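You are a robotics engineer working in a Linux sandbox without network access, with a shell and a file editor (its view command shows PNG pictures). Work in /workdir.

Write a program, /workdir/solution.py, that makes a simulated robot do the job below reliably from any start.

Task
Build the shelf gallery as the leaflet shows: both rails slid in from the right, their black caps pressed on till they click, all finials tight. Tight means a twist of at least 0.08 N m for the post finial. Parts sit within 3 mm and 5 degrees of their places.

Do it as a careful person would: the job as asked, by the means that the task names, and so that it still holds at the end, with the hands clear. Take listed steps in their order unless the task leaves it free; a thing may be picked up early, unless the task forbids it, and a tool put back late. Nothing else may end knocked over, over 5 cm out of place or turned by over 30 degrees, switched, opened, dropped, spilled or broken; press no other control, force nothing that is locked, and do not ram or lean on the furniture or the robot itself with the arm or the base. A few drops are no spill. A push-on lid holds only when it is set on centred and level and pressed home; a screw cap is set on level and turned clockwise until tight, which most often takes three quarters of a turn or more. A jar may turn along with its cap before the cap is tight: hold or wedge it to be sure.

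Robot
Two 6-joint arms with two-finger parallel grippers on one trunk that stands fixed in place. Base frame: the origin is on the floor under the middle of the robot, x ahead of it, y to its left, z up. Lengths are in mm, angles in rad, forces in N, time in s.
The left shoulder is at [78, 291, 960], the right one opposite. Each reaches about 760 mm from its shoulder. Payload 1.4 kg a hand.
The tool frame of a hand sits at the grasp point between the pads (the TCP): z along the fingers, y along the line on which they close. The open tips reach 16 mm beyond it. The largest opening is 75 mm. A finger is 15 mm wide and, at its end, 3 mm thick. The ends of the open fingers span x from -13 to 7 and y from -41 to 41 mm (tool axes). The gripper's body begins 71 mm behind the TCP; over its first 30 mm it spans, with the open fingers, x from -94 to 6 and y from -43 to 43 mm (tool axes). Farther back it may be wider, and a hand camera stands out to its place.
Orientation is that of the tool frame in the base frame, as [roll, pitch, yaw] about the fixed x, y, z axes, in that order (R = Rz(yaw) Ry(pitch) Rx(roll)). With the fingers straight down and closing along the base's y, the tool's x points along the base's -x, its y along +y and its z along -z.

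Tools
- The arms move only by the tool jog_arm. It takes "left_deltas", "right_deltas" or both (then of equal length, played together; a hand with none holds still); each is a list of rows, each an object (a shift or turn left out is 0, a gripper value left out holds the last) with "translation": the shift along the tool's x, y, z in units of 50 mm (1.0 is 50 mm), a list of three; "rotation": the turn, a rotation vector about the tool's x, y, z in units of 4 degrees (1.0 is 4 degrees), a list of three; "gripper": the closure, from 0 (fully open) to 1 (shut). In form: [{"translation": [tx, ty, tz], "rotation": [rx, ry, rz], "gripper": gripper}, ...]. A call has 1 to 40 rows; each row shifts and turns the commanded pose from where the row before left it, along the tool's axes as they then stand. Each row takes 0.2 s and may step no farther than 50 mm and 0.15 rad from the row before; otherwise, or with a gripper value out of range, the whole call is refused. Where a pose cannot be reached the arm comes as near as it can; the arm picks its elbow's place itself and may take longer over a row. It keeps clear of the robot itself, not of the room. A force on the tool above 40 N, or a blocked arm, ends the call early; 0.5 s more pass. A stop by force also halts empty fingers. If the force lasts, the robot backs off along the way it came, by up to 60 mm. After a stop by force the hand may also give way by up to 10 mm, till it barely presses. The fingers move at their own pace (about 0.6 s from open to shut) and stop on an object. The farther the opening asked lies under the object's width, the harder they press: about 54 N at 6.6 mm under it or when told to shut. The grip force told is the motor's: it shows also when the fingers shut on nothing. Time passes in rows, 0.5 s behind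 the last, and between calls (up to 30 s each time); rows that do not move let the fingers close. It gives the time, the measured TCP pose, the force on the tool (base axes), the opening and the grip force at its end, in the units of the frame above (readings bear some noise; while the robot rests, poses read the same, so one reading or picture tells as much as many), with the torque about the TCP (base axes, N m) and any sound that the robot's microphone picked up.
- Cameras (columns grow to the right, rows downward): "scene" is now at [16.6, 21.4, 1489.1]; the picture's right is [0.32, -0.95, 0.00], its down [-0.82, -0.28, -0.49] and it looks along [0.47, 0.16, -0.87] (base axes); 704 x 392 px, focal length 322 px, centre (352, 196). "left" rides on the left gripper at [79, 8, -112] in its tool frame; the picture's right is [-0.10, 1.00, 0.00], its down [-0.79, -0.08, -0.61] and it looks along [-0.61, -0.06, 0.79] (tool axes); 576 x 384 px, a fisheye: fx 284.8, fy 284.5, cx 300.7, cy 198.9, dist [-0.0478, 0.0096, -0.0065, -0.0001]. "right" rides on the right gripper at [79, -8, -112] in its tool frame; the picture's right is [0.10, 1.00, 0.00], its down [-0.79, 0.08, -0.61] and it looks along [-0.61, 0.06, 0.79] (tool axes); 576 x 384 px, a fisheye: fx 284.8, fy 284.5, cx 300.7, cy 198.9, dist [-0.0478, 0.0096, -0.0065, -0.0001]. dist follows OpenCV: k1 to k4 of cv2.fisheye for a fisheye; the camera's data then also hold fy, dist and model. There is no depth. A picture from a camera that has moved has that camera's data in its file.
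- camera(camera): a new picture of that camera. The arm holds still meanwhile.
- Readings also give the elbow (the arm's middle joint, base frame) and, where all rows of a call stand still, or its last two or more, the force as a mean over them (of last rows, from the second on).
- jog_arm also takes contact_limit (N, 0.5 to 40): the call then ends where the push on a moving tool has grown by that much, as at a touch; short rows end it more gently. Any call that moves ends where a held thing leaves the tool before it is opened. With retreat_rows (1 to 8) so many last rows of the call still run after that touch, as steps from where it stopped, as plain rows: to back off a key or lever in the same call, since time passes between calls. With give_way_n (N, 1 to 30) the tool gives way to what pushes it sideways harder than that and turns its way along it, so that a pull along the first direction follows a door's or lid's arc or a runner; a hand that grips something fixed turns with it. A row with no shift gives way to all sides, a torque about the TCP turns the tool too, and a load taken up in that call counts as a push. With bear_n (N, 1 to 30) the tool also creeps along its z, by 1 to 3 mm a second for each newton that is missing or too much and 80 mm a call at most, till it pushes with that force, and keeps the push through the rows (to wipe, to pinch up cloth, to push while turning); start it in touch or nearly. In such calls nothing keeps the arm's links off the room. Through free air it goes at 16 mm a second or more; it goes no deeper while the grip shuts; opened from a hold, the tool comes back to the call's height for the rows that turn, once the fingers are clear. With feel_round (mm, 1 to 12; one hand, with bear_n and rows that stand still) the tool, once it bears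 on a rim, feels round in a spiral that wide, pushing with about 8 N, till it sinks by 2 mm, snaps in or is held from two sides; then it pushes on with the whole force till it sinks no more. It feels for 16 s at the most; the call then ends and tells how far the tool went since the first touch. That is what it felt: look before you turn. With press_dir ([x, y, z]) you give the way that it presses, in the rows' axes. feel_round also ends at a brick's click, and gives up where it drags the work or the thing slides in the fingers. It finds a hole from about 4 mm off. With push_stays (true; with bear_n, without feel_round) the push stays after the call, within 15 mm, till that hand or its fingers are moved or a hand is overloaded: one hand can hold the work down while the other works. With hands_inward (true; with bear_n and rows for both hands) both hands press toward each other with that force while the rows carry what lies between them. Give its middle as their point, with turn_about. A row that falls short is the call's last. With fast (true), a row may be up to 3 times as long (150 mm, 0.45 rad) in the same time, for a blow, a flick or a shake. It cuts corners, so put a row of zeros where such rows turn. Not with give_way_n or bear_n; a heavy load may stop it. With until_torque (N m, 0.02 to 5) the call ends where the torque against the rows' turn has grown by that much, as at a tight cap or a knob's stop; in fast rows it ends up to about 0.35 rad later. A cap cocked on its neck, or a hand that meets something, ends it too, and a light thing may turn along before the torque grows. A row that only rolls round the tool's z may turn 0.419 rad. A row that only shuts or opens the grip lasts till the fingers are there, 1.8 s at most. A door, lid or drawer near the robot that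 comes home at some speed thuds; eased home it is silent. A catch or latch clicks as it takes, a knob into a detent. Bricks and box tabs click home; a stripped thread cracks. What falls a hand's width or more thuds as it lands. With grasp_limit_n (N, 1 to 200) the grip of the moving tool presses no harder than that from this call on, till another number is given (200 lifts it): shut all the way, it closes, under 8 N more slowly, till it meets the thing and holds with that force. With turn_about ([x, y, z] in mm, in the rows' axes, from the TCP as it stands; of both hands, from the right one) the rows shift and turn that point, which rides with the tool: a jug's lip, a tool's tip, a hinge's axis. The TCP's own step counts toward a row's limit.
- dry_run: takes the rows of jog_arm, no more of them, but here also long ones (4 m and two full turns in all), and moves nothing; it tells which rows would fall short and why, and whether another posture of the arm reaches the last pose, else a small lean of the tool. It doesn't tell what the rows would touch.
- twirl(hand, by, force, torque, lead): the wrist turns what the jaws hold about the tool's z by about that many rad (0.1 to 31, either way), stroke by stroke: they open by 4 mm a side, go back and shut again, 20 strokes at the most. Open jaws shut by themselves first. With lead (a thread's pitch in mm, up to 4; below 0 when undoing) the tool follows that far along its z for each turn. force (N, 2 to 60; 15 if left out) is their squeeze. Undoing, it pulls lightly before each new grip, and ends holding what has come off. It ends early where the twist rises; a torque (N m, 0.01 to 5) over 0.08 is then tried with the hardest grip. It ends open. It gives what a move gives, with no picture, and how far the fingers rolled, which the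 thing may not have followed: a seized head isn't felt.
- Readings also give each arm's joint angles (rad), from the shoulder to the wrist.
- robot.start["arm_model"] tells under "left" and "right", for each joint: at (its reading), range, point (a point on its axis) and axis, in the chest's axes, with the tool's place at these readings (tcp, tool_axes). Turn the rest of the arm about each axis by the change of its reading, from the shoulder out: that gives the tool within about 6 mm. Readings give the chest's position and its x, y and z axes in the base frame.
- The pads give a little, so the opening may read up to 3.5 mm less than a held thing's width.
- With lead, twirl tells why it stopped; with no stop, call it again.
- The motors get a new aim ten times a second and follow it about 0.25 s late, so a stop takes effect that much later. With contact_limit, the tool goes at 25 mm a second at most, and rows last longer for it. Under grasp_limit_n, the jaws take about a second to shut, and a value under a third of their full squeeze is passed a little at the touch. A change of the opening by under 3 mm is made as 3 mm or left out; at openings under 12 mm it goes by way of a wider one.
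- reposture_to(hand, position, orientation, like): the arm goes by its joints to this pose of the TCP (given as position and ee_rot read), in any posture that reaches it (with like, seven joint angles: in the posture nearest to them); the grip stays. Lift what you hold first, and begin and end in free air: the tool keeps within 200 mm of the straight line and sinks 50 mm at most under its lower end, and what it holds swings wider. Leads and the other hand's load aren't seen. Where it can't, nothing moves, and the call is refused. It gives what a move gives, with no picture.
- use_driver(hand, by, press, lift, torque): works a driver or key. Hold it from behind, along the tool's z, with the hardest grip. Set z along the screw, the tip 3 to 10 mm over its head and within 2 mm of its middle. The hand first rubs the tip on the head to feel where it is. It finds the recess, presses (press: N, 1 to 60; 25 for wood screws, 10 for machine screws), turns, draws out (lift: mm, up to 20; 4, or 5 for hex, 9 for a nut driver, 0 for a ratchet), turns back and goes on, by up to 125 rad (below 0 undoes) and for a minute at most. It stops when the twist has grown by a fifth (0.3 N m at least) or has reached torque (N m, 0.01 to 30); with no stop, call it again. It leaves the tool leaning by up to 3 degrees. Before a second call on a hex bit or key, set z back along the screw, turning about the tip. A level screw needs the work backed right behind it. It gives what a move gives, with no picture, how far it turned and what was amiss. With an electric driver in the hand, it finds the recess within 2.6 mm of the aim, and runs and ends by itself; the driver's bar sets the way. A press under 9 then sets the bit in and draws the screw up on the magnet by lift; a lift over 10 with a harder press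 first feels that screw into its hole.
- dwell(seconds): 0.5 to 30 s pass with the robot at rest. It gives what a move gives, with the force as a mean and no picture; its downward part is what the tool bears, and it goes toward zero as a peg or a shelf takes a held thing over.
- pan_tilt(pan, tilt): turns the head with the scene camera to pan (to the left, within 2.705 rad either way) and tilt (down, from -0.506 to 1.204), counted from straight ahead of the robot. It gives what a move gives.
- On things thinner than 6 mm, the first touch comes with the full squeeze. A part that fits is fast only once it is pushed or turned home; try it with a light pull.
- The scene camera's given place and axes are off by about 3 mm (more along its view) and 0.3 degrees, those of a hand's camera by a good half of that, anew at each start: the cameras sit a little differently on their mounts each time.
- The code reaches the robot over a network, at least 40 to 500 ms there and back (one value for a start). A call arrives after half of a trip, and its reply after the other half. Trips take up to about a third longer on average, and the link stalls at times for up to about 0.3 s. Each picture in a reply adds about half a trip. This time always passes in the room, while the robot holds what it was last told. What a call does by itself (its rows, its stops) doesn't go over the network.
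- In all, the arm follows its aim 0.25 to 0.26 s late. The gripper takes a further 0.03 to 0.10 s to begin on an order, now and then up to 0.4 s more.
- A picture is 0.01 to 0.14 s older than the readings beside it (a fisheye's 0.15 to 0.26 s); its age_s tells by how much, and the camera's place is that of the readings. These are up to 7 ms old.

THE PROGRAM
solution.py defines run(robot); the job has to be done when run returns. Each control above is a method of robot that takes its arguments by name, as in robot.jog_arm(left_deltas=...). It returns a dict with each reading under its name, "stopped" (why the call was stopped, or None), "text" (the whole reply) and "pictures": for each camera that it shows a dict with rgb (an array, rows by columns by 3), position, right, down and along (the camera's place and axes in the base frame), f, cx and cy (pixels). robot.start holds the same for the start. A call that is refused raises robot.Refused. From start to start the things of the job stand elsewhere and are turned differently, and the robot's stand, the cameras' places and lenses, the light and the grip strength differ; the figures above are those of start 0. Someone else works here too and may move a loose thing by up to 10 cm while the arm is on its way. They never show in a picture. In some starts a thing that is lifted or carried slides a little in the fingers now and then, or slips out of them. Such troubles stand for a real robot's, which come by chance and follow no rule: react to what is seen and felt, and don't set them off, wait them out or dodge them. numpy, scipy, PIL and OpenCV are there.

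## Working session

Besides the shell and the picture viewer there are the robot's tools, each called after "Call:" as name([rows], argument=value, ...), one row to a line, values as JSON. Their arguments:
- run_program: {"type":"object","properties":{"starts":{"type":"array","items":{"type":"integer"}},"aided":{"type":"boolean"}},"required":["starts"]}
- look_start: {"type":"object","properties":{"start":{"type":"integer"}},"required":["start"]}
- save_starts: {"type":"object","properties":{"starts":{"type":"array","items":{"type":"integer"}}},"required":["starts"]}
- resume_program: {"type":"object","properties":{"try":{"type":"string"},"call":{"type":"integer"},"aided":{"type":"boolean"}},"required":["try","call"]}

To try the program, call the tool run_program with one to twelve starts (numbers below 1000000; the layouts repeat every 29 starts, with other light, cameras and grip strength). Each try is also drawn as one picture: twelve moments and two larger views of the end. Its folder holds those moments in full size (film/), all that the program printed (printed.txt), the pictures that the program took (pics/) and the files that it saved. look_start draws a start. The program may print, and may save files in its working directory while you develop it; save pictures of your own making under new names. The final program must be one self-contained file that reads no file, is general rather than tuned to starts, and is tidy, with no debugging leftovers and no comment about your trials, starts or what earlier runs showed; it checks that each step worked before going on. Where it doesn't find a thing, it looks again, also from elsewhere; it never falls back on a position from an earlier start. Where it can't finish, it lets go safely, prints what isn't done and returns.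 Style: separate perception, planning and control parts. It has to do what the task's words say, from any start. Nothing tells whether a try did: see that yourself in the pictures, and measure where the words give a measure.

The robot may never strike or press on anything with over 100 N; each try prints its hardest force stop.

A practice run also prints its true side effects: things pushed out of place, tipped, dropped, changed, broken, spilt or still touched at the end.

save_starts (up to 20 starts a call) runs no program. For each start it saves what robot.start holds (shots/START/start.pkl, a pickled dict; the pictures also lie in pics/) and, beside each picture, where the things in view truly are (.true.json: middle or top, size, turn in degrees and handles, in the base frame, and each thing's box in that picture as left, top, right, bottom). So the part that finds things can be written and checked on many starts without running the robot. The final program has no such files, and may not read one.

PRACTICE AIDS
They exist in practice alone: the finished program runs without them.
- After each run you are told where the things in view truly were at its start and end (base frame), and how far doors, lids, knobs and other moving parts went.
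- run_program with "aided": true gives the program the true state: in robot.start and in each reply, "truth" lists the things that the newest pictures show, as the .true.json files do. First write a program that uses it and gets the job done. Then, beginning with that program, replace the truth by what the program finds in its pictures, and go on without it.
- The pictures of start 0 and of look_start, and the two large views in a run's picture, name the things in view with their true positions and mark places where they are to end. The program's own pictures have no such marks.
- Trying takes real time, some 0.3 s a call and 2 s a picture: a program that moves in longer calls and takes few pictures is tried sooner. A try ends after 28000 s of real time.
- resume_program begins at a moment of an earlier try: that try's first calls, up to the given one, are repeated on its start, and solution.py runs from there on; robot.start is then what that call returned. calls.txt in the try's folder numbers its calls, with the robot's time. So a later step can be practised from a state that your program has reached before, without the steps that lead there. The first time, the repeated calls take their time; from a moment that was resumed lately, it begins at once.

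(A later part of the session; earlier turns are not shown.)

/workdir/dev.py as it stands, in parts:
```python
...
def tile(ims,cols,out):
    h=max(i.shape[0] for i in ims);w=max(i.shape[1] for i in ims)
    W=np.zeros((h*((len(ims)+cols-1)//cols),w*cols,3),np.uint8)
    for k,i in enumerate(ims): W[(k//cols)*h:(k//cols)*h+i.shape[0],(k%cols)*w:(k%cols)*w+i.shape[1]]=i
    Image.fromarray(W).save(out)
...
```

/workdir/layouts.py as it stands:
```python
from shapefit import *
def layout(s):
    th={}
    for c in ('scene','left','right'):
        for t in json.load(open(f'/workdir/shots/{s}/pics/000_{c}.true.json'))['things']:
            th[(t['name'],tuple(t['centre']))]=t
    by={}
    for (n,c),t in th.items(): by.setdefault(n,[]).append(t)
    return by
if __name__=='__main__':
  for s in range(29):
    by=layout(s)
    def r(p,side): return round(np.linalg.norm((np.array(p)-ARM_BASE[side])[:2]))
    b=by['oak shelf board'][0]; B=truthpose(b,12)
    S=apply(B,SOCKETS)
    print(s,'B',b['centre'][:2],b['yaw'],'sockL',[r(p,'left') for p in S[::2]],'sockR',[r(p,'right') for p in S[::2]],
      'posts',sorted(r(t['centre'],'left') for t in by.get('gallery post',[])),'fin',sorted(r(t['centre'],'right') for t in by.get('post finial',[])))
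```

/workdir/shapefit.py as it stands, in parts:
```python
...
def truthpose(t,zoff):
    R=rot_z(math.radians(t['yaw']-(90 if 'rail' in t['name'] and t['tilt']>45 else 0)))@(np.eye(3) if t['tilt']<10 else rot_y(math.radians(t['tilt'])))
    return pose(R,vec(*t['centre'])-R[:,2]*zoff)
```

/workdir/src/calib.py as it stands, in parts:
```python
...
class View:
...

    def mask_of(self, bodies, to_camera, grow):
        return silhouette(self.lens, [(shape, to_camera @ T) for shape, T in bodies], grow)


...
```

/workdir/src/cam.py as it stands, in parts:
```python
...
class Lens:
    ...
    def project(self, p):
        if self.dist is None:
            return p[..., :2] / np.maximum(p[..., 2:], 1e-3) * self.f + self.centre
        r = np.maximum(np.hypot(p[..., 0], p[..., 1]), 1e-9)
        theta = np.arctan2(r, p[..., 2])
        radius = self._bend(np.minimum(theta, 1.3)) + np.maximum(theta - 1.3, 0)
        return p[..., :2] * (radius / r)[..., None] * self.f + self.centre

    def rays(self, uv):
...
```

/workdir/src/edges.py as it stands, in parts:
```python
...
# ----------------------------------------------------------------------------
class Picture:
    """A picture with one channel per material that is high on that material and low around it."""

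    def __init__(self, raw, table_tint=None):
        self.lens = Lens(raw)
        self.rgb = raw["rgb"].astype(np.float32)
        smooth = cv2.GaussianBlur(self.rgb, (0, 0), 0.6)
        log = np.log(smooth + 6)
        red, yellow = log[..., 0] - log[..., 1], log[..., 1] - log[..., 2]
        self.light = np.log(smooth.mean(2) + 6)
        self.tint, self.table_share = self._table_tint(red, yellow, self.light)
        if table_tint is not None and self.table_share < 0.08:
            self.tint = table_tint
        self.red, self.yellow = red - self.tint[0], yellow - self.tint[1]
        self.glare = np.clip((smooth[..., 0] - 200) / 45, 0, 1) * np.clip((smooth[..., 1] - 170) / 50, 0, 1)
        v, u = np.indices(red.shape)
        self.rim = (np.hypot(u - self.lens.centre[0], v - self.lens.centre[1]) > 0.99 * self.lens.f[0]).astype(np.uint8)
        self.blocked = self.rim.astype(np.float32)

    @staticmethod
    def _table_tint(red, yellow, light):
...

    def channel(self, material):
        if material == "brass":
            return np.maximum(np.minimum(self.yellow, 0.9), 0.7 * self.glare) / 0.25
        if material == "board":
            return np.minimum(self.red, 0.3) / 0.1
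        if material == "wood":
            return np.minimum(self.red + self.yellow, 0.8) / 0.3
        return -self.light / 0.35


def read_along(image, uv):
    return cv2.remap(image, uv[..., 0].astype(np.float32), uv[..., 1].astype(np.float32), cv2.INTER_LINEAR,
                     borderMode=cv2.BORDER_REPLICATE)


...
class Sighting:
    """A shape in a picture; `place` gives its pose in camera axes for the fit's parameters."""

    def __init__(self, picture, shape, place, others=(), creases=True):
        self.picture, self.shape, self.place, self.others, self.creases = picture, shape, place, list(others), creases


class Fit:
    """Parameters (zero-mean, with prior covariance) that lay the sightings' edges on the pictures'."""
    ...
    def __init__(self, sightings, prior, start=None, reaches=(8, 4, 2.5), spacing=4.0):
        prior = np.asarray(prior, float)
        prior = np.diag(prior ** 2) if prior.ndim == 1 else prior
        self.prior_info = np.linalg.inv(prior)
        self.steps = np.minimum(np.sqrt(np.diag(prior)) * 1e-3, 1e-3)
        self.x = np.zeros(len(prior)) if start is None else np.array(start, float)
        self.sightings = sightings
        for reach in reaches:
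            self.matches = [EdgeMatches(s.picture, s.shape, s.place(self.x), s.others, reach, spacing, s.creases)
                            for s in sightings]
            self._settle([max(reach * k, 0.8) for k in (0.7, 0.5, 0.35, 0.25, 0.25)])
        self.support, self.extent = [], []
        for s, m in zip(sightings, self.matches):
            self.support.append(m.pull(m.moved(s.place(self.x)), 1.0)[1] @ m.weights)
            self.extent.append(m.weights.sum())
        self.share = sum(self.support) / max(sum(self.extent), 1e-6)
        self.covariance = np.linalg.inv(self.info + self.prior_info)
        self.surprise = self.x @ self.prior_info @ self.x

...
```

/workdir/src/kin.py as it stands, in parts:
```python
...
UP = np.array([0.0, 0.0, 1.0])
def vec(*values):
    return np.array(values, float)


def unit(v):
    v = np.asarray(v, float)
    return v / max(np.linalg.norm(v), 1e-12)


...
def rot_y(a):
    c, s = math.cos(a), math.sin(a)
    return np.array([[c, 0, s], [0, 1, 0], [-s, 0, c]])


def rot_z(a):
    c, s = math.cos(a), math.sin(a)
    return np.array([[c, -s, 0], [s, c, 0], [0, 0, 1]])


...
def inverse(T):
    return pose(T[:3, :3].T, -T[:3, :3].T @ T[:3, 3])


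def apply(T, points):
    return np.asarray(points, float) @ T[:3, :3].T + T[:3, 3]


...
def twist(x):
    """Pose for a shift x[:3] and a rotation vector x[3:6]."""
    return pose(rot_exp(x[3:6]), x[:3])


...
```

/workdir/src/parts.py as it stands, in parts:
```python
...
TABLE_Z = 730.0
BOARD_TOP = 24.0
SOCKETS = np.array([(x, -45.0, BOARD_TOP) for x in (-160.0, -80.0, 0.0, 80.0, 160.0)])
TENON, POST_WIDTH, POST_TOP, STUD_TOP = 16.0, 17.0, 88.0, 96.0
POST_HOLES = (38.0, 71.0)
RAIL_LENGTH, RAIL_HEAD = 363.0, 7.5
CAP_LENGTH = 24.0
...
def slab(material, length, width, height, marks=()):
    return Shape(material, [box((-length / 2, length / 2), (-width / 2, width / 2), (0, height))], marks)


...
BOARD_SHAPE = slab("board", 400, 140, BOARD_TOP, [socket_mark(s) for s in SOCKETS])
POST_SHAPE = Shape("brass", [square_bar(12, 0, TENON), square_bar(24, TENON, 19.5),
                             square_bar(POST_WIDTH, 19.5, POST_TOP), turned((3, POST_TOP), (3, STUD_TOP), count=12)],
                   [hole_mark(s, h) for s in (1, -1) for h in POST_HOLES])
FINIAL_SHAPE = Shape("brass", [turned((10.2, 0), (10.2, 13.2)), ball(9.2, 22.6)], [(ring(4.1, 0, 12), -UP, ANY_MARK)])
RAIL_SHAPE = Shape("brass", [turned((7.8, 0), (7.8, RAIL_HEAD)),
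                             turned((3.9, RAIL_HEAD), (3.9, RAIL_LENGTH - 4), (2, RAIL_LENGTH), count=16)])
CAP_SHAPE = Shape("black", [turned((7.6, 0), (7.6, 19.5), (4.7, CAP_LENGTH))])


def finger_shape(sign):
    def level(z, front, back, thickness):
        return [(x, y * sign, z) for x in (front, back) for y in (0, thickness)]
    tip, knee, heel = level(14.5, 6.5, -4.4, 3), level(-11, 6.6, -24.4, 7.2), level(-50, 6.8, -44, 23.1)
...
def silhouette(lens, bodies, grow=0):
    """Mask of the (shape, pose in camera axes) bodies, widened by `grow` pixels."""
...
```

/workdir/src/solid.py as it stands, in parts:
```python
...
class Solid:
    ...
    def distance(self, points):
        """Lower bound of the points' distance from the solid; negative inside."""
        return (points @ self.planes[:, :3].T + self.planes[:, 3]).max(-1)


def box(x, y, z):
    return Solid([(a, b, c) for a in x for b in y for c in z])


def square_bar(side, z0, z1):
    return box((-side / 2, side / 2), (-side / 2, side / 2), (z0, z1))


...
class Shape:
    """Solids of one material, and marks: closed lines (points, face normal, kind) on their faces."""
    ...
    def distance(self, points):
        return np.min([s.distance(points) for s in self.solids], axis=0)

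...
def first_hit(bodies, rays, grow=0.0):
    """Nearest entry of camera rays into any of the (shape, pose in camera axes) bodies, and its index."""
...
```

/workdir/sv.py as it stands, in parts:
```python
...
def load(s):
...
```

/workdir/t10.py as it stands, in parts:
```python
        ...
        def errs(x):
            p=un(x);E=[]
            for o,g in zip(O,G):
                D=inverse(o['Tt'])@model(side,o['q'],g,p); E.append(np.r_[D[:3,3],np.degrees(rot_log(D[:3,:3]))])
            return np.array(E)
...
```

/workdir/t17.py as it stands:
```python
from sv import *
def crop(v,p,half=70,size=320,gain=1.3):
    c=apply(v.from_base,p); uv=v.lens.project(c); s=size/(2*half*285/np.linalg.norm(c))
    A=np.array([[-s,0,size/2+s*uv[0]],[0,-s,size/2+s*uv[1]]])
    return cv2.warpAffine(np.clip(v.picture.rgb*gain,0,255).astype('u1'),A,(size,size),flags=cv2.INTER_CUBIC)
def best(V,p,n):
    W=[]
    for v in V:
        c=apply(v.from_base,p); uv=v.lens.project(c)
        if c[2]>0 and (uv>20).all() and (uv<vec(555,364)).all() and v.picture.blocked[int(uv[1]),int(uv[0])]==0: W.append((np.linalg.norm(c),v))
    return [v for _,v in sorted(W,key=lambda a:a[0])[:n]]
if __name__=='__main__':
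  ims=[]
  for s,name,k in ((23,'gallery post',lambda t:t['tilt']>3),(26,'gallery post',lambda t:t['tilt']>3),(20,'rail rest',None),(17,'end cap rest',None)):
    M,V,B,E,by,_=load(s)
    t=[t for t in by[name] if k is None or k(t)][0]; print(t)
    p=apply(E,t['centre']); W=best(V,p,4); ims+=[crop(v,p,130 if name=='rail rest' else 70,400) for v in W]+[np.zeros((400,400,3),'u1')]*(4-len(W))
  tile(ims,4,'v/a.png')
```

View /workdir/v/a.png

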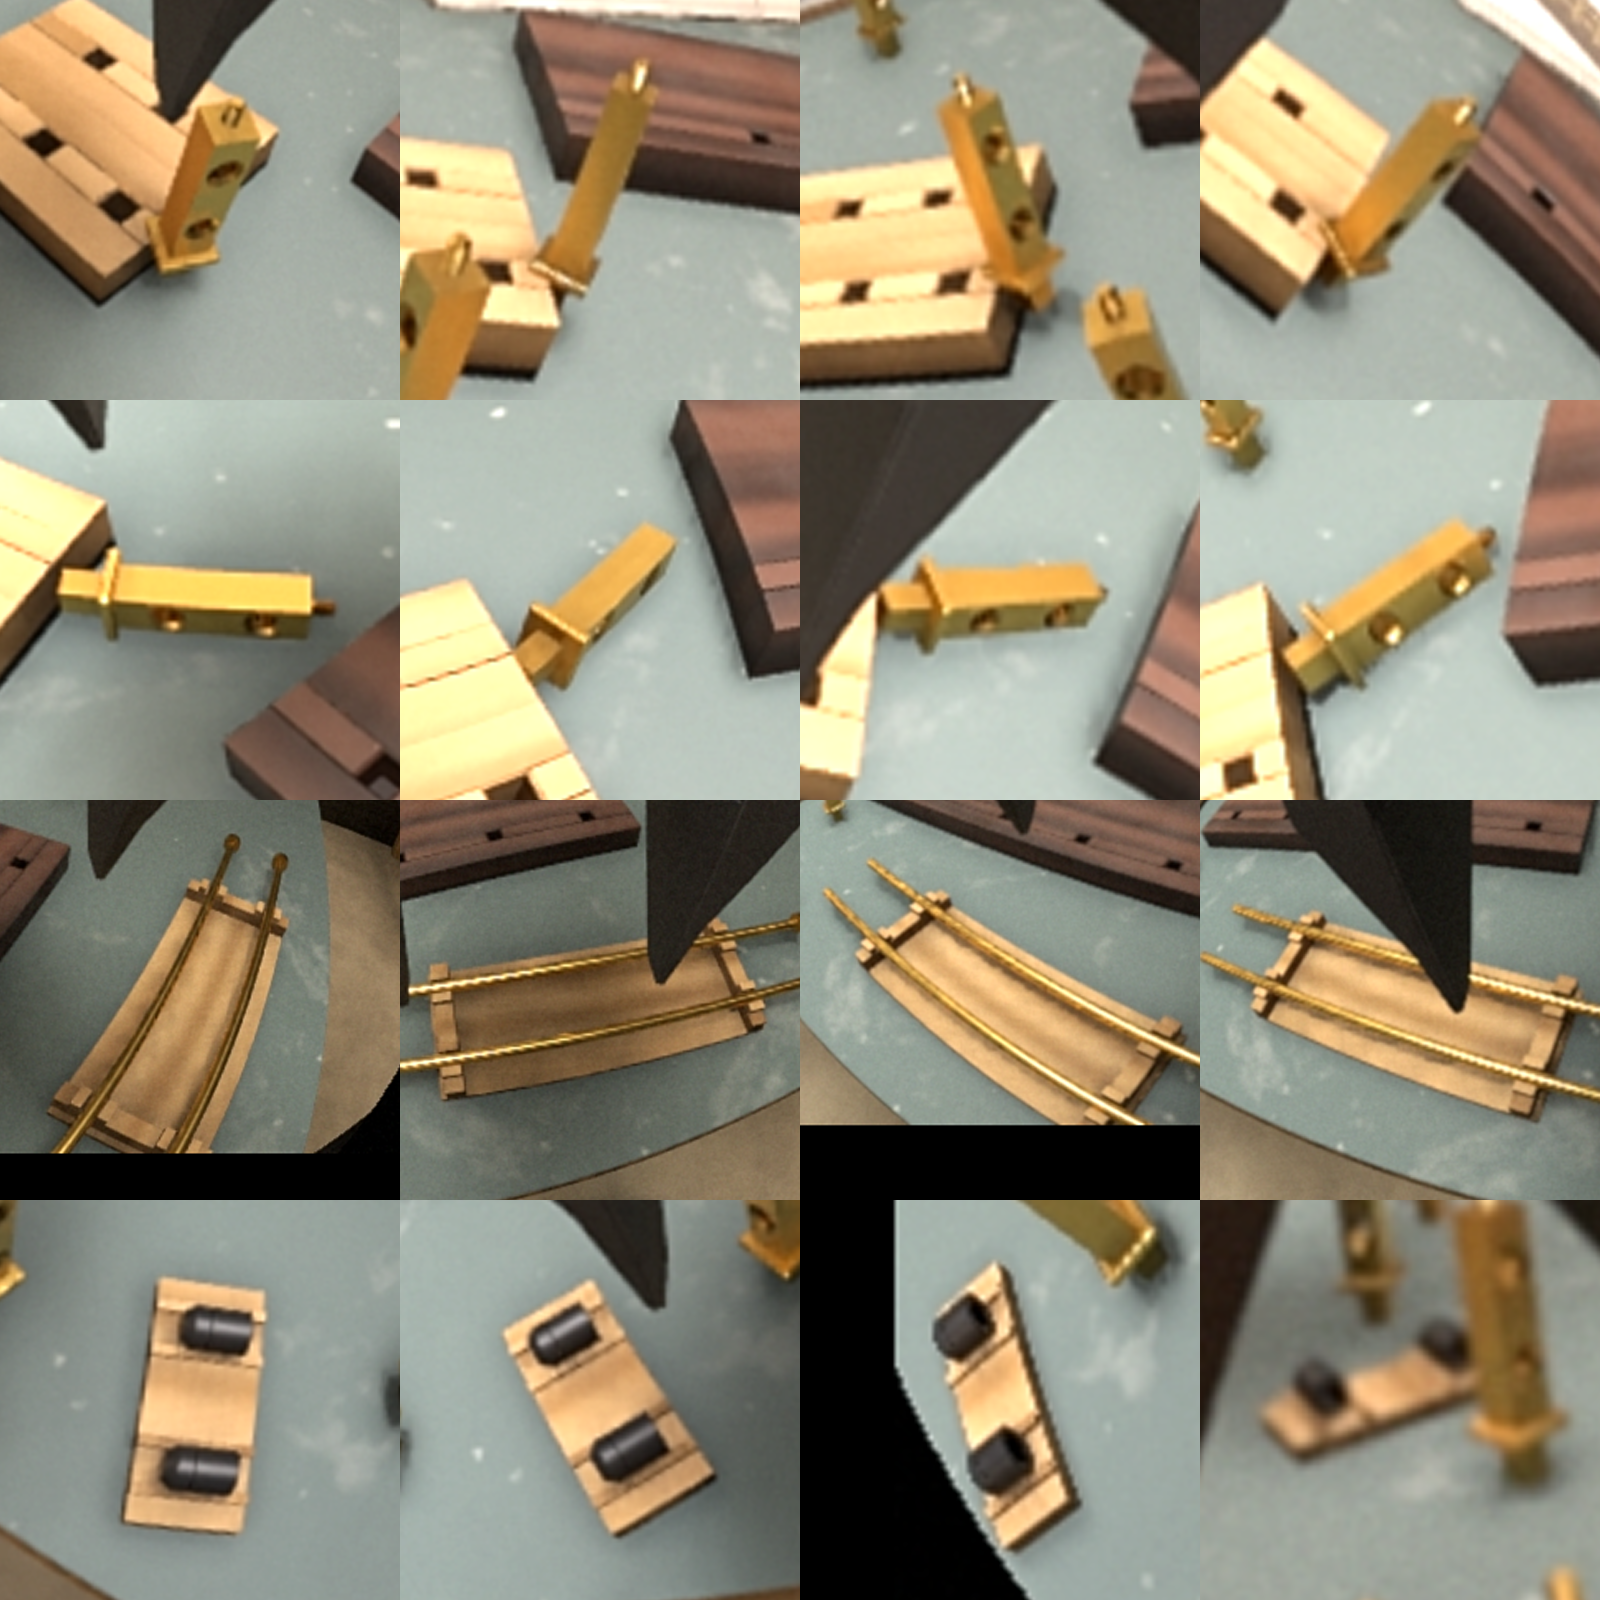

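```bash
cd /workdir && python - <<'EOF'
s=open('src/parts.py').read()
s=s.replace("TENON, POST_WIDTH, POST_TOP, STUD_TOP = 16.0, 17.0, 88.0, 96.0","TENON, POST_WIDTH, POST_TOP, STUD_TOP = 17.8, 17.0, 88.0, 96.0")
s=s.replace("square_bar(24, TENON, 19.5),\n                             square_bar(POST_WIDTH, 19.5, POST_TOP)","square_bar(24, TENON, 19.8),\n                             square_bar(POST_WIDTH, 19.8, POST_TOP)")
s=s.replace('''(4.7, CAP_LENGTH))])
''','''(4.7, CAP_LENGTH))])
HOLDER_SHAPE = slab("wood", 130, 110, 24)
CAP_REST_SHAPE = slab("wood", 90, 40, 9)
RAIL_REST_SHAPE = Shape("wood", [box((-110, 110), (-45, 45), (0, 6))] +
                        [box((94 * s, 106 * s), (-42, 42), (6, 17)) for s in (1, -1)])
''')
open('src/parts.py','w').write(s)
s=open('src/edges.py').read()
s=s.replace('''    def channel(self, material):
''','''    def looks_like(self, material):
        """Per pixel, from 0 to 1."""
        red, yellow = self.red, self.yellow
        if material == "brass":
            return np.maximum(ramp(yellow - 2 * red, -0.25, -0.17) * ramp(yellow, 0.1, 0.25), 0.6 * self.glare)
        if material == "wood":
            return ramp(red, 0.14, 0.22) * ramp(yellow - red, -0.14, -0.08) * ramp(yellow - 2 * red, -0.12, -0.2)
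        if material == "board":
            return ramp(red - yellow, 0.09, 0.16) * ramp(red, 0.13, 0.2)
        if material == "table":
            return ramp(red, 0.085, 0.05) * ramp(yellow, 0.12, 0.07)
        neutral = ramp(red, 0.02, 0.06) * ramp(red, 0.24, 0.17) * ramp(yellow, 0.2, 0.1)
        return neutral * ramp(self.light - self.table_light, -0.1, -0.4)

    def channel(self, material):
''')
s=s.replace('''        self.glare = np.clip((smooth[..., 0] - 200) / 45, 0, 1) * np.clip((smooth[..., 1] - 170) / 50, 0, 1)
''','''        self.glare = ramp(smooth[..., 0], 200, 245) * ramp(smooth[..., 1], 170, 220)
        self.table_light = np.percentile(self.light[::3, ::3], 75)
''')
s=s.replace('''class Picture:''','''def ramp(x, zero_at, one_at):
    return np.clip((x - zero_at) / (one_at - zero_at), 0, 1)


class Picture:''')
s=s.replace("self.red, self.yellow = red - self.tint[0], yellow - self.tint[1]","self.red, self.yellow = red - float(self.tint[0]), yellow - float(self.tint[1])")
s=s.replace('''    """A shape in a picture; `place` gives its pose in camera axes for the fit's parameters."""

    def __init__(self, picture, shape, place, others=(), creases=True):
        self.picture, self.shape, self.place, self.others, self.creases = picture, shape, place, list(others), creases''','''    """A shape in a picture. For the fit's parameters, `place` gives its pose in camera axes and `others`
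    the bodies that may hide it."""

    def __init__(self, picture, shape, place, others=lambda x: [], creases=True):
        self.picture, self.shape, self.place, self.others, self.creases = picture, shape, place, others, creases''')
s=s.replace("s.place(self.x), s.others, reach, spacing, s.creases)","s.place(self.x), s.others(self.x), reach, spacing, s.creases)")
open('src/edges.py','w').write(s)
EOF
cat > src/scene.py <<'EOF'


# ----------------------------------------------------------------------------
# Perception: the things on the table, and refining their poses from views
# ----------------------------------------------------------------------------
class Stance:
    """A way in which a part rests. Cut at `level` over the ground it shows a length by width footprint;
    `poses` are those that the part may have with that footprint on the origin and along x."""

    def __init__(self, name, level, footprint, poses, on_table=False):
        self.name, self.level, self.footprint, self.poses, self.on_table = name, level, footprint, poses, on_table


def upright(*turns):
    return [pose(rot_z(math.radians(a))) for a in turns]


def lying(middle, height, droop, turns=(0, 180), spins=(0,)):
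    """Poses on the side, with the point `middle` of the axis at `height` and the far end `droop` degrees down."""
    axes = [rot_z(math.radians(a)) @ rot_y(math.radians(90 + droop)) @ rot_z(math.radians(b))
            for a in turns for b in spins]
    return [pose(R, UP * height - R[:, 2] * middle) for R in axes]


class Kind:
    """`top` is the height of the face on which parts may rest, for kinds that have one."""

    def __init__(self, name, shape, count, stances, top=None):
        self.name, self.shape, self.count, self.stances, self.top = name, shape, count, stances, top


BOARD = Kind("board", BOARD_SHAPE, 1, [Stance("flat", 22, (400, 140), upright(0, 180), True)], BOARD_TOP)
HOLDER = Kind("post holder", HOLDER_SHAPE, 1, [Stance("flat", 22, (130, 110), upright(0, 90), True)], 24.0)
RAIL_REST = Kind("rail rest", RAIL_REST_SHAPE, 1, [Stance("flat", 8, (220, 90), upright(0), True)], 6.0)
CAP_REST = Kind("cap rest", CAP_REST_SHAPE, 1, [Stance("flat", 8, (90, 40), upright(0), True)], 8.4)
RAIL = Kind("rail", RAIL_SHAPE, 2, [Stance("racked", 20, (360, 8), lying(RAIL_LENGTH / 2, 20, 0), True),
                                    Stance("lying", 6, (360, 8), lying(RAIL_LENGTH / 2, 6, 0.6))])
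POST = Kind("post", POST_SHAPE, 5, [Stance("upright", 60, (20, 20), upright(0, 30, 60, 90, 120, 150)),
                                    Stance("lying", 12, (88, 20), lying(46, 10.6, 2.9, spins=(0, 90)))])
FINIAL = Kind("finial", FINIAL_SHAPE, 5, [Stance("lying", 10, (32, 20), lying(16, 10, 5.5, range(0, 360, 45))),
                                          Stance("upright", 12, (22, 22), upright(0))])
CAP = Kind("cap", CAP_SHAPE, 2, [Stance("lying", 8, (24, 15), lying(12, 7.6, 0, range(0, 360, 45))),
                                 Stance("upright", 12, (16, 16), upright(0))])


class Thing:
    """A part or fixture. It rests in a stance, or rides with its `parent`: the board, or an arm."""

    def __init__(self, kind, T, stance=None):
        self.kind, self.shape, self.stance = kind, kind.shape, stance
        self.parent, self.local = None, T

    @property
    def pose(self):
        return self.local if self.parent is None else self.parent.pose @ self.local

    @pose.setter
    def pose(self, T):
        self.local = T if self.parent is None else inverse(self.parent.pose) @ T

    @property
    def middle(self):
        return apply(self.pose, self.shape.middle)

    def attach(self, parent):
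        T = self.pose
        self.parent = parent
        self.pose = T


class Freedom:
    """How far a thing may be from its believed pose: spreads of shift (mm) and turn (degrees) in a pivot frame."""

    def __init__(self, thing, shift, turn, pivot=None):
        self.thing, self.spread = thing, np.concatenate([shift, np.radians(turn)])
        self.pivot = pose(p=thing.middle) if pivot is None else pivot


class Survey:
    """The poses of some things that fit a few views best. `commit` takes them over."""

    CAMERA_SPREAD = vec(0.7, 0.7, 0.7, 0.003, 0.003, 0.003)

    def __init__(self, views, freedoms, things, reaches=(8, 4, 2.5), spacing=4.0):
        self.views, self.freedoms = views, freedoms
        self.believed = {thing: thing.pose for thing in list(things) + [f.thing for f in freedoms]}
        self.slots = {f.thing: k for k, f in enumerate(freedoms)}
        self.moving = [t for t in self.believed if t in self.slots or t.parent in self.slots]
        self.pairs = [(k, thing) for k, view in enumerate(views) for thing in self.moving if view.may_show(thing)]
        sightings = [Sighting(views[k].picture, thing.shape, lambda x, k=k, t=thing: self._seen(k, t, x),
                              lambda x, k=k, t=thing: self._others(k, t, x)) for k, thing in self.pairs]
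        prior = np.concatenate([f.spread for f in freedoms] + [self.CAMERA_SPREAD] * (len(views) - 1))
        self.fit = Fit(sightings, prior, reaches=reaches, spacing=spacing)

    def pose_of(self, thing, x=None):
        x = self.fit.x if x is None else x
        T = self.believed[thing]
        for mover in (thing, thing.parent):
            if mover in self.slots:
                k = self.slots[mover]
                pivot = self.freedoms[k].pivot
                T = pivot @ twist(x[6 * k:6 * k + 6]) @ inverse(pivot) @ T
        return T

    def _from_base(self, k, x):
        at = 6 * (len(self.freedoms) + k - 1)
        return self.views[k].from_base if k == 0 else twist(x[at:at + 6]) @ self.views[k].from_base

    def _seen(self, k, thing, x):
        return self._from_base(k, x) @ self.pose_of(thing, x)

    def _others(self, k, thing, x):
        from_base = self._from_base(k, x)
        return [(t.shape, from_base @ self.pose_of(t, x)) for t in self.believed if t is not thing]

    def support(self, thing):
        """The share of the thing's visible edges that the pictures bear out, and how many samples they make."""
        rows = [(s, e) for (_, t), s, e in zip(self.pairs, self.fit.support, self.fit.extent) if t is thing]
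        support, extent = np.sum(rows, axis=0) if rows else (0.0, 0.0)
        return support / max(extent, 1e-6), extent

    def filling(self, thing):
        """The share of the thing's visible area that has its material's colour."""
        total, count = 0.0, 1e-6
        for k, view in enumerate(self.views):
            if (k, thing) in self.pairs:
                v, u = np.nonzero(silhouette(view.lens, [(thing.shape, self._seen(k, thing, self.fit.x))]))
                every = slice(None, None, len(u) // 400 + 1)
                uv = np.column_stack([u, v])[every][view.picture.blocked[v, u][every] == 0]
                bodies = [(thing.shape, self._seen(k, thing, self.fit.x))] + self._others(k, thing, self.fit.x)
                uv = uv[first_hit(bodies, view.lens.rays(uv))[1] == 0]
                total += view.picture.looks_like(thing.shape.material)[uv[:, 1], uv[:, 0]].sum()
                count += len(uv)
        return total / count

    def confirms(self, thing, share=0.5, extent=12):
        found, length = self.support(thing)
        return found > share and length > extent

    def commit(self):
        poses = {thing: self.pose_of(thing) for thing in self.moving}
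        for thing in sorted(poses, key=lambda t: t.parent is not None):
            thing.pose = poses[thing]


# ----------------------------------------------------------------------------
# Perception: finding things in overhead maps made from several views
# ----------------------------------------------------------------------------
class Overhead:
    """A grid over the table on which the views vote for materials."""

    def __init__(self, views, low, high, cell):
        self.views, self.cell = views, cell
        self.xy = np.stack(np.meshgrid(*[np.arange(a, b, cell) for a, b in zip(low, high)], indexing="ij"), -1)

    def votes(self, material, z, explained=()):
        """From -1 to 1 per cell, for its point at height z; things in `explained` don't count."""
        points = np.dstack([self.xy, np.broadcast_to(z, self.xy.shape[:2])]).astype(np.float32)
        total, weight = 0.0, 0.02
        for view in self.views:
            clear = 1 - np.maximum(view.picture.blocked, view.mask_of(explained, view.from_base, 2))
            clear[[0, -1]], clear[:, [0, -1]] = 0, 0
            seen = apply(view.from_base.astype(np.float32), points)
            uv = view.lens.project(seen)
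            w = read_along(clear, uv) * (seen[..., 2] > 0) * (300 / np.linalg.norm(seen, axis=-1).clip(200)) ** 2
            total = total + w * (2 * read_along(view.picture.looks_like(material), uv) - 1)
            weight = weight + w
        return (total / weight).astype(np.float32)

    def places(self, votes, length, width, most):
        """The best few (score, x, y, turn) for a footprint with the material inside and not around it."""
        rim = max(8.0, 0.12 * width)
        half = int((math.hypot(length, width) / 2 + rim) / self.cell) + 2
        x, y = np.indices((2 * half + 1,) * 2) * self.cell - half * self.cell
        best, best_turn = np.full(votes.shape, -1.0), np.zeros(votes.shape)
        count = 1 if length == width else int(np.clip(math.pi * length / min(width, 40), 8, 120))
        for turn in np.arange(count) * math.pi / count:
            u, v = x * math.cos(turn) + y * math.sin(turn), y * math.cos(turn) - x * math.sin(turn)
            out = np.maximum(np.abs(u) - length / 2, np.abs(v) - width / 2)
            inside, around = ramp(out, 0, -self.cell), (out > 2) & (out < rim + 2)
            kernel = (0.6 * inside / inside.sum() - 0.4 * around / around.sum()).astype(np.float32)
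            score = cv2.filter2D(votes, -1, kernel, borderType=cv2.BORDER_CONSTANT)
            best_turn[score > best], best = turn, np.maximum(best, score)
        found = []
        while len(found) < most and best.max() > 0.2:
            at = np.unravel_index(best.argmax(), best.shape)
            found.append((best[at], *self.xy[at], best_turn[at]))
            local = (self.xy - self.xy[at]) @ rot_z(best_turn[at])[:2, :2]
            best[(np.abs(local) < vec(length, width) * 0.7 + 4).all(-1)] = -1
        return found


def ground_height(things, xy):
    """Height of what lies under the points: the table, or the top of a fixture."""
    z = np.full(np.shape(xy)[:-1], TABLE_Z)
    for thing in things:
        if thing.kind.top is not None:
            local = (xy - thing.pose[:2, 3]) @ thing.pose[:2, :2]
            z[(np.abs(local) < thing.shape.corners.max(0)[:2]).all(-1)] = TABLE_Z + thing.kind.top
    return z


def best_views(views, thing, count):
    """The views that show most of a thing, each from a different direction."""
    corners = apply(thing.pose, thing.shape.corners[::max(len(thing.shape.corners) // 16, 1)])
    worth = np.array([view.shows(corners).mean() / np.linalg.norm(view.camera[:3, 3] - thing.middle) for view in views])
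    sights = np.array([unit(view.camera[:3, 3] - thing.middle) for view in views])
    chosen = []
    while len(chosen) < count and worth.max() > 0:
        k = worth.argmax()
        chosen.append(views[k])
        worth = worth * (1 - 0.5 * ramp(sights @ sights[k], 0.8, 1.0))
        worth[k] = 0
    return chosen


def try_place(views, things, kind, stance, place, slack):
    """The best-fitting thing of a kind at a place on the table, with its merit, or None."""
    _, x, y, turn = place
    z = TABLE_Z if stance.on_table else float(ground_height(things, vec(x, y)))
    swing = min(20.0, 600 * slack / stance.footprint[0])
    tilt = 0.3 if kind.top else 1.5
    best = None
    for local in stance.poses:
        thing = Thing(kind, pose(rot_z(turn), vec(x, y, z)) @ local, stance)
        chosen = best_views(views, thing, 4)
        if chosen:
            freedom = Freedom(thing, (5 * slack, 5 * slack, 1.5 * slack), (tilt * slack, tilt * slack, swing))
            survey = Survey(chosen, [freedom], things, (10 * slack, 6, 3.5, 2.5), 5.0)
            share, extent = survey.support(thing)
            if extent > 12 and (best is None or share > best[0]):
                best = share, thing, survey
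    if best is None:
        return None
    share, thing, survey = best
    survey.commit()
    return share * min(survey.filling(thing) / 0.6, 1.0), thing


def find(views, things, kind, wanted, low=(130, -640), high=(900, 840), slack=1.0):
    """Up to `wanted` things of a kind that the views show besides the known `things`."""
    overhead = Overhead(views, low, high, 2.0 if kind.top is None else 4.0)
    material, found = kind.shape.material, []
    ground = ground_height(things, overhead.xy)
    for sure in (0.62, 0.45):
        for stance in kind.stances:
            known = list(things) + found
            explained = [(t.shape, t.pose) for t in known if t.shape.material == material]
            votes = overhead.votes(material, stance.level + (TABLE_Z if stance.on_table else ground), explained)
            for place in overhead.places(votes, *stance.footprint, wanted - len(found) + 2):
                tried = try_place(views, list(things) + found, kind, stance, place, slack)
                print("   ", kind.name, stance.name, np.round(place, 2), tried and round(tried[0], 2)) if DEBUG else 0
                if tried and tried[0] > sure and not any(overlap(tried[1], t) for t in list(things) + found):
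                    found.append(tried[1])
                    if len(found) == wanted:
                        return found
    return found


def overlap(a, b):
    """Whether two things claim the same room."""
    return min(b.shape.distance(apply(inverse(b.pose), a.middle)), a.shape.distance(apply(inverse(a.pose), b.middle))) < 1.0


DEBUG = False
EOF
python - <<'EOF'
s=open('/workdir/src/calib.py').read()
s=s.replace('''    def mask_of(self''','''    def shows(self, points):
        """Which of the points (base frame) lie in the free part of the picture."""
        seen = apply(self.from_base, points)
        uv = self.lens.project(seen)
        inside = (seen[:, 2] > 5) & (uv > 2).all(1) & (uv < vec(self.lens.width - 3, self.lens.height - 3)).all(1)
        return inside & (read_along(self.picture.blocked, uv[:, None])[:, 0] < 0.5)

    def may_show(self, thing):
        seen = apply(self.from_base, thing.middle)
        reach = np.linalg.norm(seen)
        return seen[2] + thing.shape.radius > 0.5 * reach and reach < 600 + thing.shape.radius

    def mask_of(self''')
open('/workdir/src/calib.py','w').write(s)
s=open('/workdir/src/edges.py').read()
s=s.replace('''    def looks_like(self, material):
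        """Per pixel, from 0 to 1."""
        red''','''    def looks_like(self, material):
        """Per pixel, from 0 to 1."""
        if material not in self.likeness:
            self.likeness[material] = self._likeness(material)
        return self.likeness[material]

    def _likeness(self, material):
        red''')
s=s.replace("        self.blocked = self.rim.astype(np.float32)\n","        self.blocked = self.rim.astype(np.float32)\n        self.likeness = {}\n")
s=s.replace("self.table_light = np.percentile(self.light[::3, ::3], 75)","self.table_light = float(np.percentile(self.light[::3, ::3], 75))")
open('/workdir/src/edges.py','w').write(s)
EOF
echo "kin cam solid edges parts calib scene arm" > src/ORDER
cat > t18.py <<'EOF'
import dev,time,sys
from sv import *
dev.DEBUG=len(sys.argv)>2
NAMES={'post':('gallery post',48),'finial':('post finial',16),'rail':('gallery rail',181.5),'cap':('rail end cap',12),'post holder':('post holder',12),'rail rest':('rail rest',10),'cap rest':('end cap rest',5)}
for s in map(int,sys.argv[1].split(',')):
    M,V,B,E,by,_=load(s); things=[Thing(BOARD,B)]; line=f'{s}:'
    for kind in (HOLDER,RAIL_REST,CAP_REST,RAIL,POST,FINIAL,CAP):
        t=time.time(); F=find(V,things,kind,kind.count); things+=F
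        n,z=NAMES[kind.name]; errs=[]
        for f in F:
            if n not in by: continue
            TT=[E@truthpose(u,z) for u in by[n]]; T=min(TT,key=lambda T:np.linalg.norm(apply(T,kind.shape.middle)-f.middle))
            d=np.linalg.norm(apply(T,kind.shape.middle)-f.middle); a=math.degrees(math.acos(np.clip(T[:3,2]@f.pose[:3,2],-1,1)))
            if kind is POST and f.stance.name=='upright': a=max(a,math.degrees(math.acos(min(1,abs(T[:3,0]@f.pose[:3,0])))))
            errs.append((d,a))
        line+=f' {kind.name} {len(F)}'+(' %.1f/%.0f'%tuple(np.max(errs,0)) if errs else '')+f' ({time.time()-t:.0f}s)|'
    print(line,flush=True)
EOF
time python t18.py 0 d
```

```text
    post holder flat [  0.73 550.   444.     0.  ] 0.81
    rail rest flat [  0.65 386.   -48.     1.66] 0.73
    cap rest flat [  0.69 394.   212.     2.75] 0.83
    rail racked [  0.86 362.   -54.     1.6 ] 0.68
    rail racked [  0.86 412.   -50.     1.6 ] 0.71
    post upright [  0.67 636.   388.     0.  ] 0.7
    post upright [  0.64 362.   422.     0.  ] 0.77
    post upright [  0.63 472.   516.     0.  ] 0.78
    post upright [  0.61 770.   384.     0.  ] 0.63
    post upright [  0.53 522.   358.     0.  ] 0.71
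    finial lying [   0.87  486.   -188.      1.57] 0.75
    finial lying [   0.81  528.   -156.      1.18] 0.82
    finial lying [   0.8   572.   -316.      2.36] 0.77
    finial lying [   0.79  566.   -244.      0.79] 0.77
    finial lying [   0.78  690.   -164.      2.75] 0.77
    cap lying [  0.44 370.   220.     1.57] 0.76
    cap lying [  0.43 418.   206.     1.57] 0.69
0: post holder 1 (0s)| rail rest 1 (0s)| cap rest 1 2.4/0 (0s)| rail 2 3.1/1 (2s)| post 5 3.9/2 (2s)| finial 5 4.1/2 (3s)| cap 2 2.6/1 (1s)|
real	0m10.592s
user	0m10.113s
sys	0m0.394s
```

```bash
cd /workdir && (OMP_NUM_THREADS=1 python t18.py 3,7,13,16,17,20 > v/o1 & OMP_NUM_THREADS=1 python t18.py 22,23,25,26,28 > v/o2; wait; cat v/o1 v/o2)
```

```text
3: post holder 1 2.5/0 (0s)| rail rest 1 (0s)| cap rest 1 (0s)| rail 2 2.6/1 (2s)| post 5 4.6/5 (2s)| finial 5 2.7/1 (3s)| cap 2 3.0/1 (1s)|
7: post holder 1 (0s)| rail rest 1 1.3/0 (0s)| cap rest 1 (0s)| rail 2 2.7/1 (2s)| post 5 4.5/89 (4s)| finial 5 3.6/2 (3s)| cap 2 1.7/1 (1s)|
13: post holder 1 (0s)| rail rest 1 2.2/0 (0s)| cap rest 1 (0s)| rail 2 1.6/0 (2s)| post 5 3.1/3 (2s)| finial 5 6.1/2 (3s)| cap 2 1.2/1 (1s)|
16: post holder 1 (0s)| rail rest 1 (0s)| cap rest 1 1.6/0 (0s)| rail 2 0.9/0 (6s)| post 5 4.3/5 (2s)| finial 5 5.3/2 (3s)| cap 2 2.8/0 (1s)|
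17: post holder 1 (0s)| rail rest 1 (0s)| cap rest 1 2.2/0 (0s)| rail 2 1.0/0 (2s)| post 5 3.8/4 (4s)| finial 5 4.2/1 (4s)| cap 1 2.0/1 (4s)|
20: post holder 1 (0s)| rail rest 1 1.4/0 (0s)| cap rest 1 (0s)| rail 2 1.3/0 (2s)| post 5 2.1/90 (4s)| finial 5 3.7/4 (3s)| cap 2 1.2/2 (3s)|
22: post holder 1 (0s)| rail rest 1 3.8/0 (0s)| cap rest 1 (0s)| rail 2 3.2/0 (2s)| post 5 4.8/3 (2s)| finial 5 2.0/1 (4s)| cap 2 3.0/0 (1s)|
23: post holder 1 (0s)| rail rest 1 2.4/0 (0s)| cap rest 1 (0s)| rail 2 1.5/0 (6s)| post 5 4.7/4 (4s)| finial 5 3.2/2 (3s)| cap 2 2.4/1 (1s)|
25: post holder 1 (0s)| rail rest 1 (0s)| cap rest 1 0.9/0 (0s)| rail 2 3.1/1 (7s)| post 5 5.9/174 (3s)| finial 5 5.4/2 (3s)| cap 2 2.0/1 (1s)|
26: post holder 1 (0s)| rail rest 1 2.2/0 (0s)| cap rest 1 (0s)| rail 2 3.5/1 (2s)| post 4 3.7/91 (7s)| finial 5 5.2/2 (3s)| cap 2 3.7/1 (1s)|
28: post holder 1 (0s)| rail rest 1 1.3/0 (0s)| cap rest 1 (0s)| rail 2 1.7/0 (2s)| post 5 2.8/5 (2s)| finial 5 3.7/2 (3s)| cap 1 2.3/1 (4s)|
```

```bash
cd /workdir && cat > t19.py <<'EOF'
import dev,sys
from t17 import *
dev.DEBUG=True
ims=[]
for s,kind in ((17,CAP),(28,CAP),(26,POST),(25,RAIL)):
    M,V,B,E,by,_=load(s); things=[Thing(BOARD,B)]; dev.DEBUG=False
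    for k in (HOLDER,RAIL_REST,CAP_REST): things+=find(V,things,k,k.count)
    dev.DEBUG=True; print(s); F=find(V,things,kind,kind.count)
    n,z={'post':('gallery post',48),'rail':('gallery rail',181.5),'cap':('rail end cap',12)}[kind.name]
    c=[apply(E,u['centre']) for u in by[n]]; p=max(c,key=lambda p:min(np.linalg.norm(p-f.middle) for f in F)); print('missing',p)
    for v in best(V,p,3):
        ims.append(crop(v,p,60,260)); rgb=v.picture.rgb; v.picture.rgb=np.dstack([v.picture.looks_like(kind.shape.material)*190]*3); ims.append(crop(v,p,60,260)); v.picture.rgb=rgb
tile(ims,6,'v/a.png')
EOF
python t19.py | awk '!seen[$0]++' | cut -c1-80
```

```text
17
    cap lying [   0.45  264.   -552.      1.57] None
    cap lying [  0.41 138.   160.     1.57] 0.19
    cap lying [  0.4  138.   128.     1.57] 0.15
    cap lying [  0.4  300.   406.     1.96] 0.73
    cap upright [  0.51 344.   428.     0.  ] 0.36
    cap upright [   0.45  266.   -538.      0.  ] None
    cap upright [  0.39 138.   156.     0.  ] 0.11
missing [347.261 425.989 746.   ]
28
    cap lying [  0.46 262.   356.     1.57] 0.6
    cap lying [  0.41 138.    -4.     1.57] 0.26
    cap lying [  0.4  138.   118.     1.57] 0.13
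    cap lying [  0.39 138.    62.     1.57] 0.18
    cap upright [  0.59 262.   354.     0.  ] 0.35
    cap upright [  0.46 306.   374.     0.  ] 0.29
    cap upright [  0.4 138.   -8.    0. ] 0.16
    cap upright [  0.38 138.   120.     0.  ] 0.11
missing [309.589 373.752 746.   ]
26
    post upright [  0.63 410.   274.     0.  ] 0.76
    post upright [  0.6 604.  548.    0. ] 0.78
    post upright [  0.59 282.   338.     0.  ] 0.69
    post upright [   0.48  158.   -430.      0.  ] None
    post upright [   0.45  586.   -162.      0.  ] 0.02
    post upright [  0.37 264.   340.     0.  ] 0.63
    post upright [  0.32 536.   546.     0.  ] 0.05
    post lying [  0.62 494.   440.     2.42] 0.79
    post lying [  0.4  366.   -74.     1.69] 0.17
    post lying [  0.35 316.   -76.     1.69] 0.2
    post lying [  0.34 360.   194.     1.45] 0.17
    post upright [  0.39 410.   274.     0.  ] 0.77
missing [633.077 244.23  778.   ]
25
    rail racked [  0.88 404.    98.     1.6 ] 0.58
    rail racked [  0.85 354.    94.     1.6 ] 0.57
    rail racked [  0.23 344.   350.     1.62] 0.18
    rail lying [  0.39 356.   160.     1.57] 0.46
    rail lying [  0.33 408.   104.     1.57] 0.59
missing [355.489 100.114 750.   ]
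```

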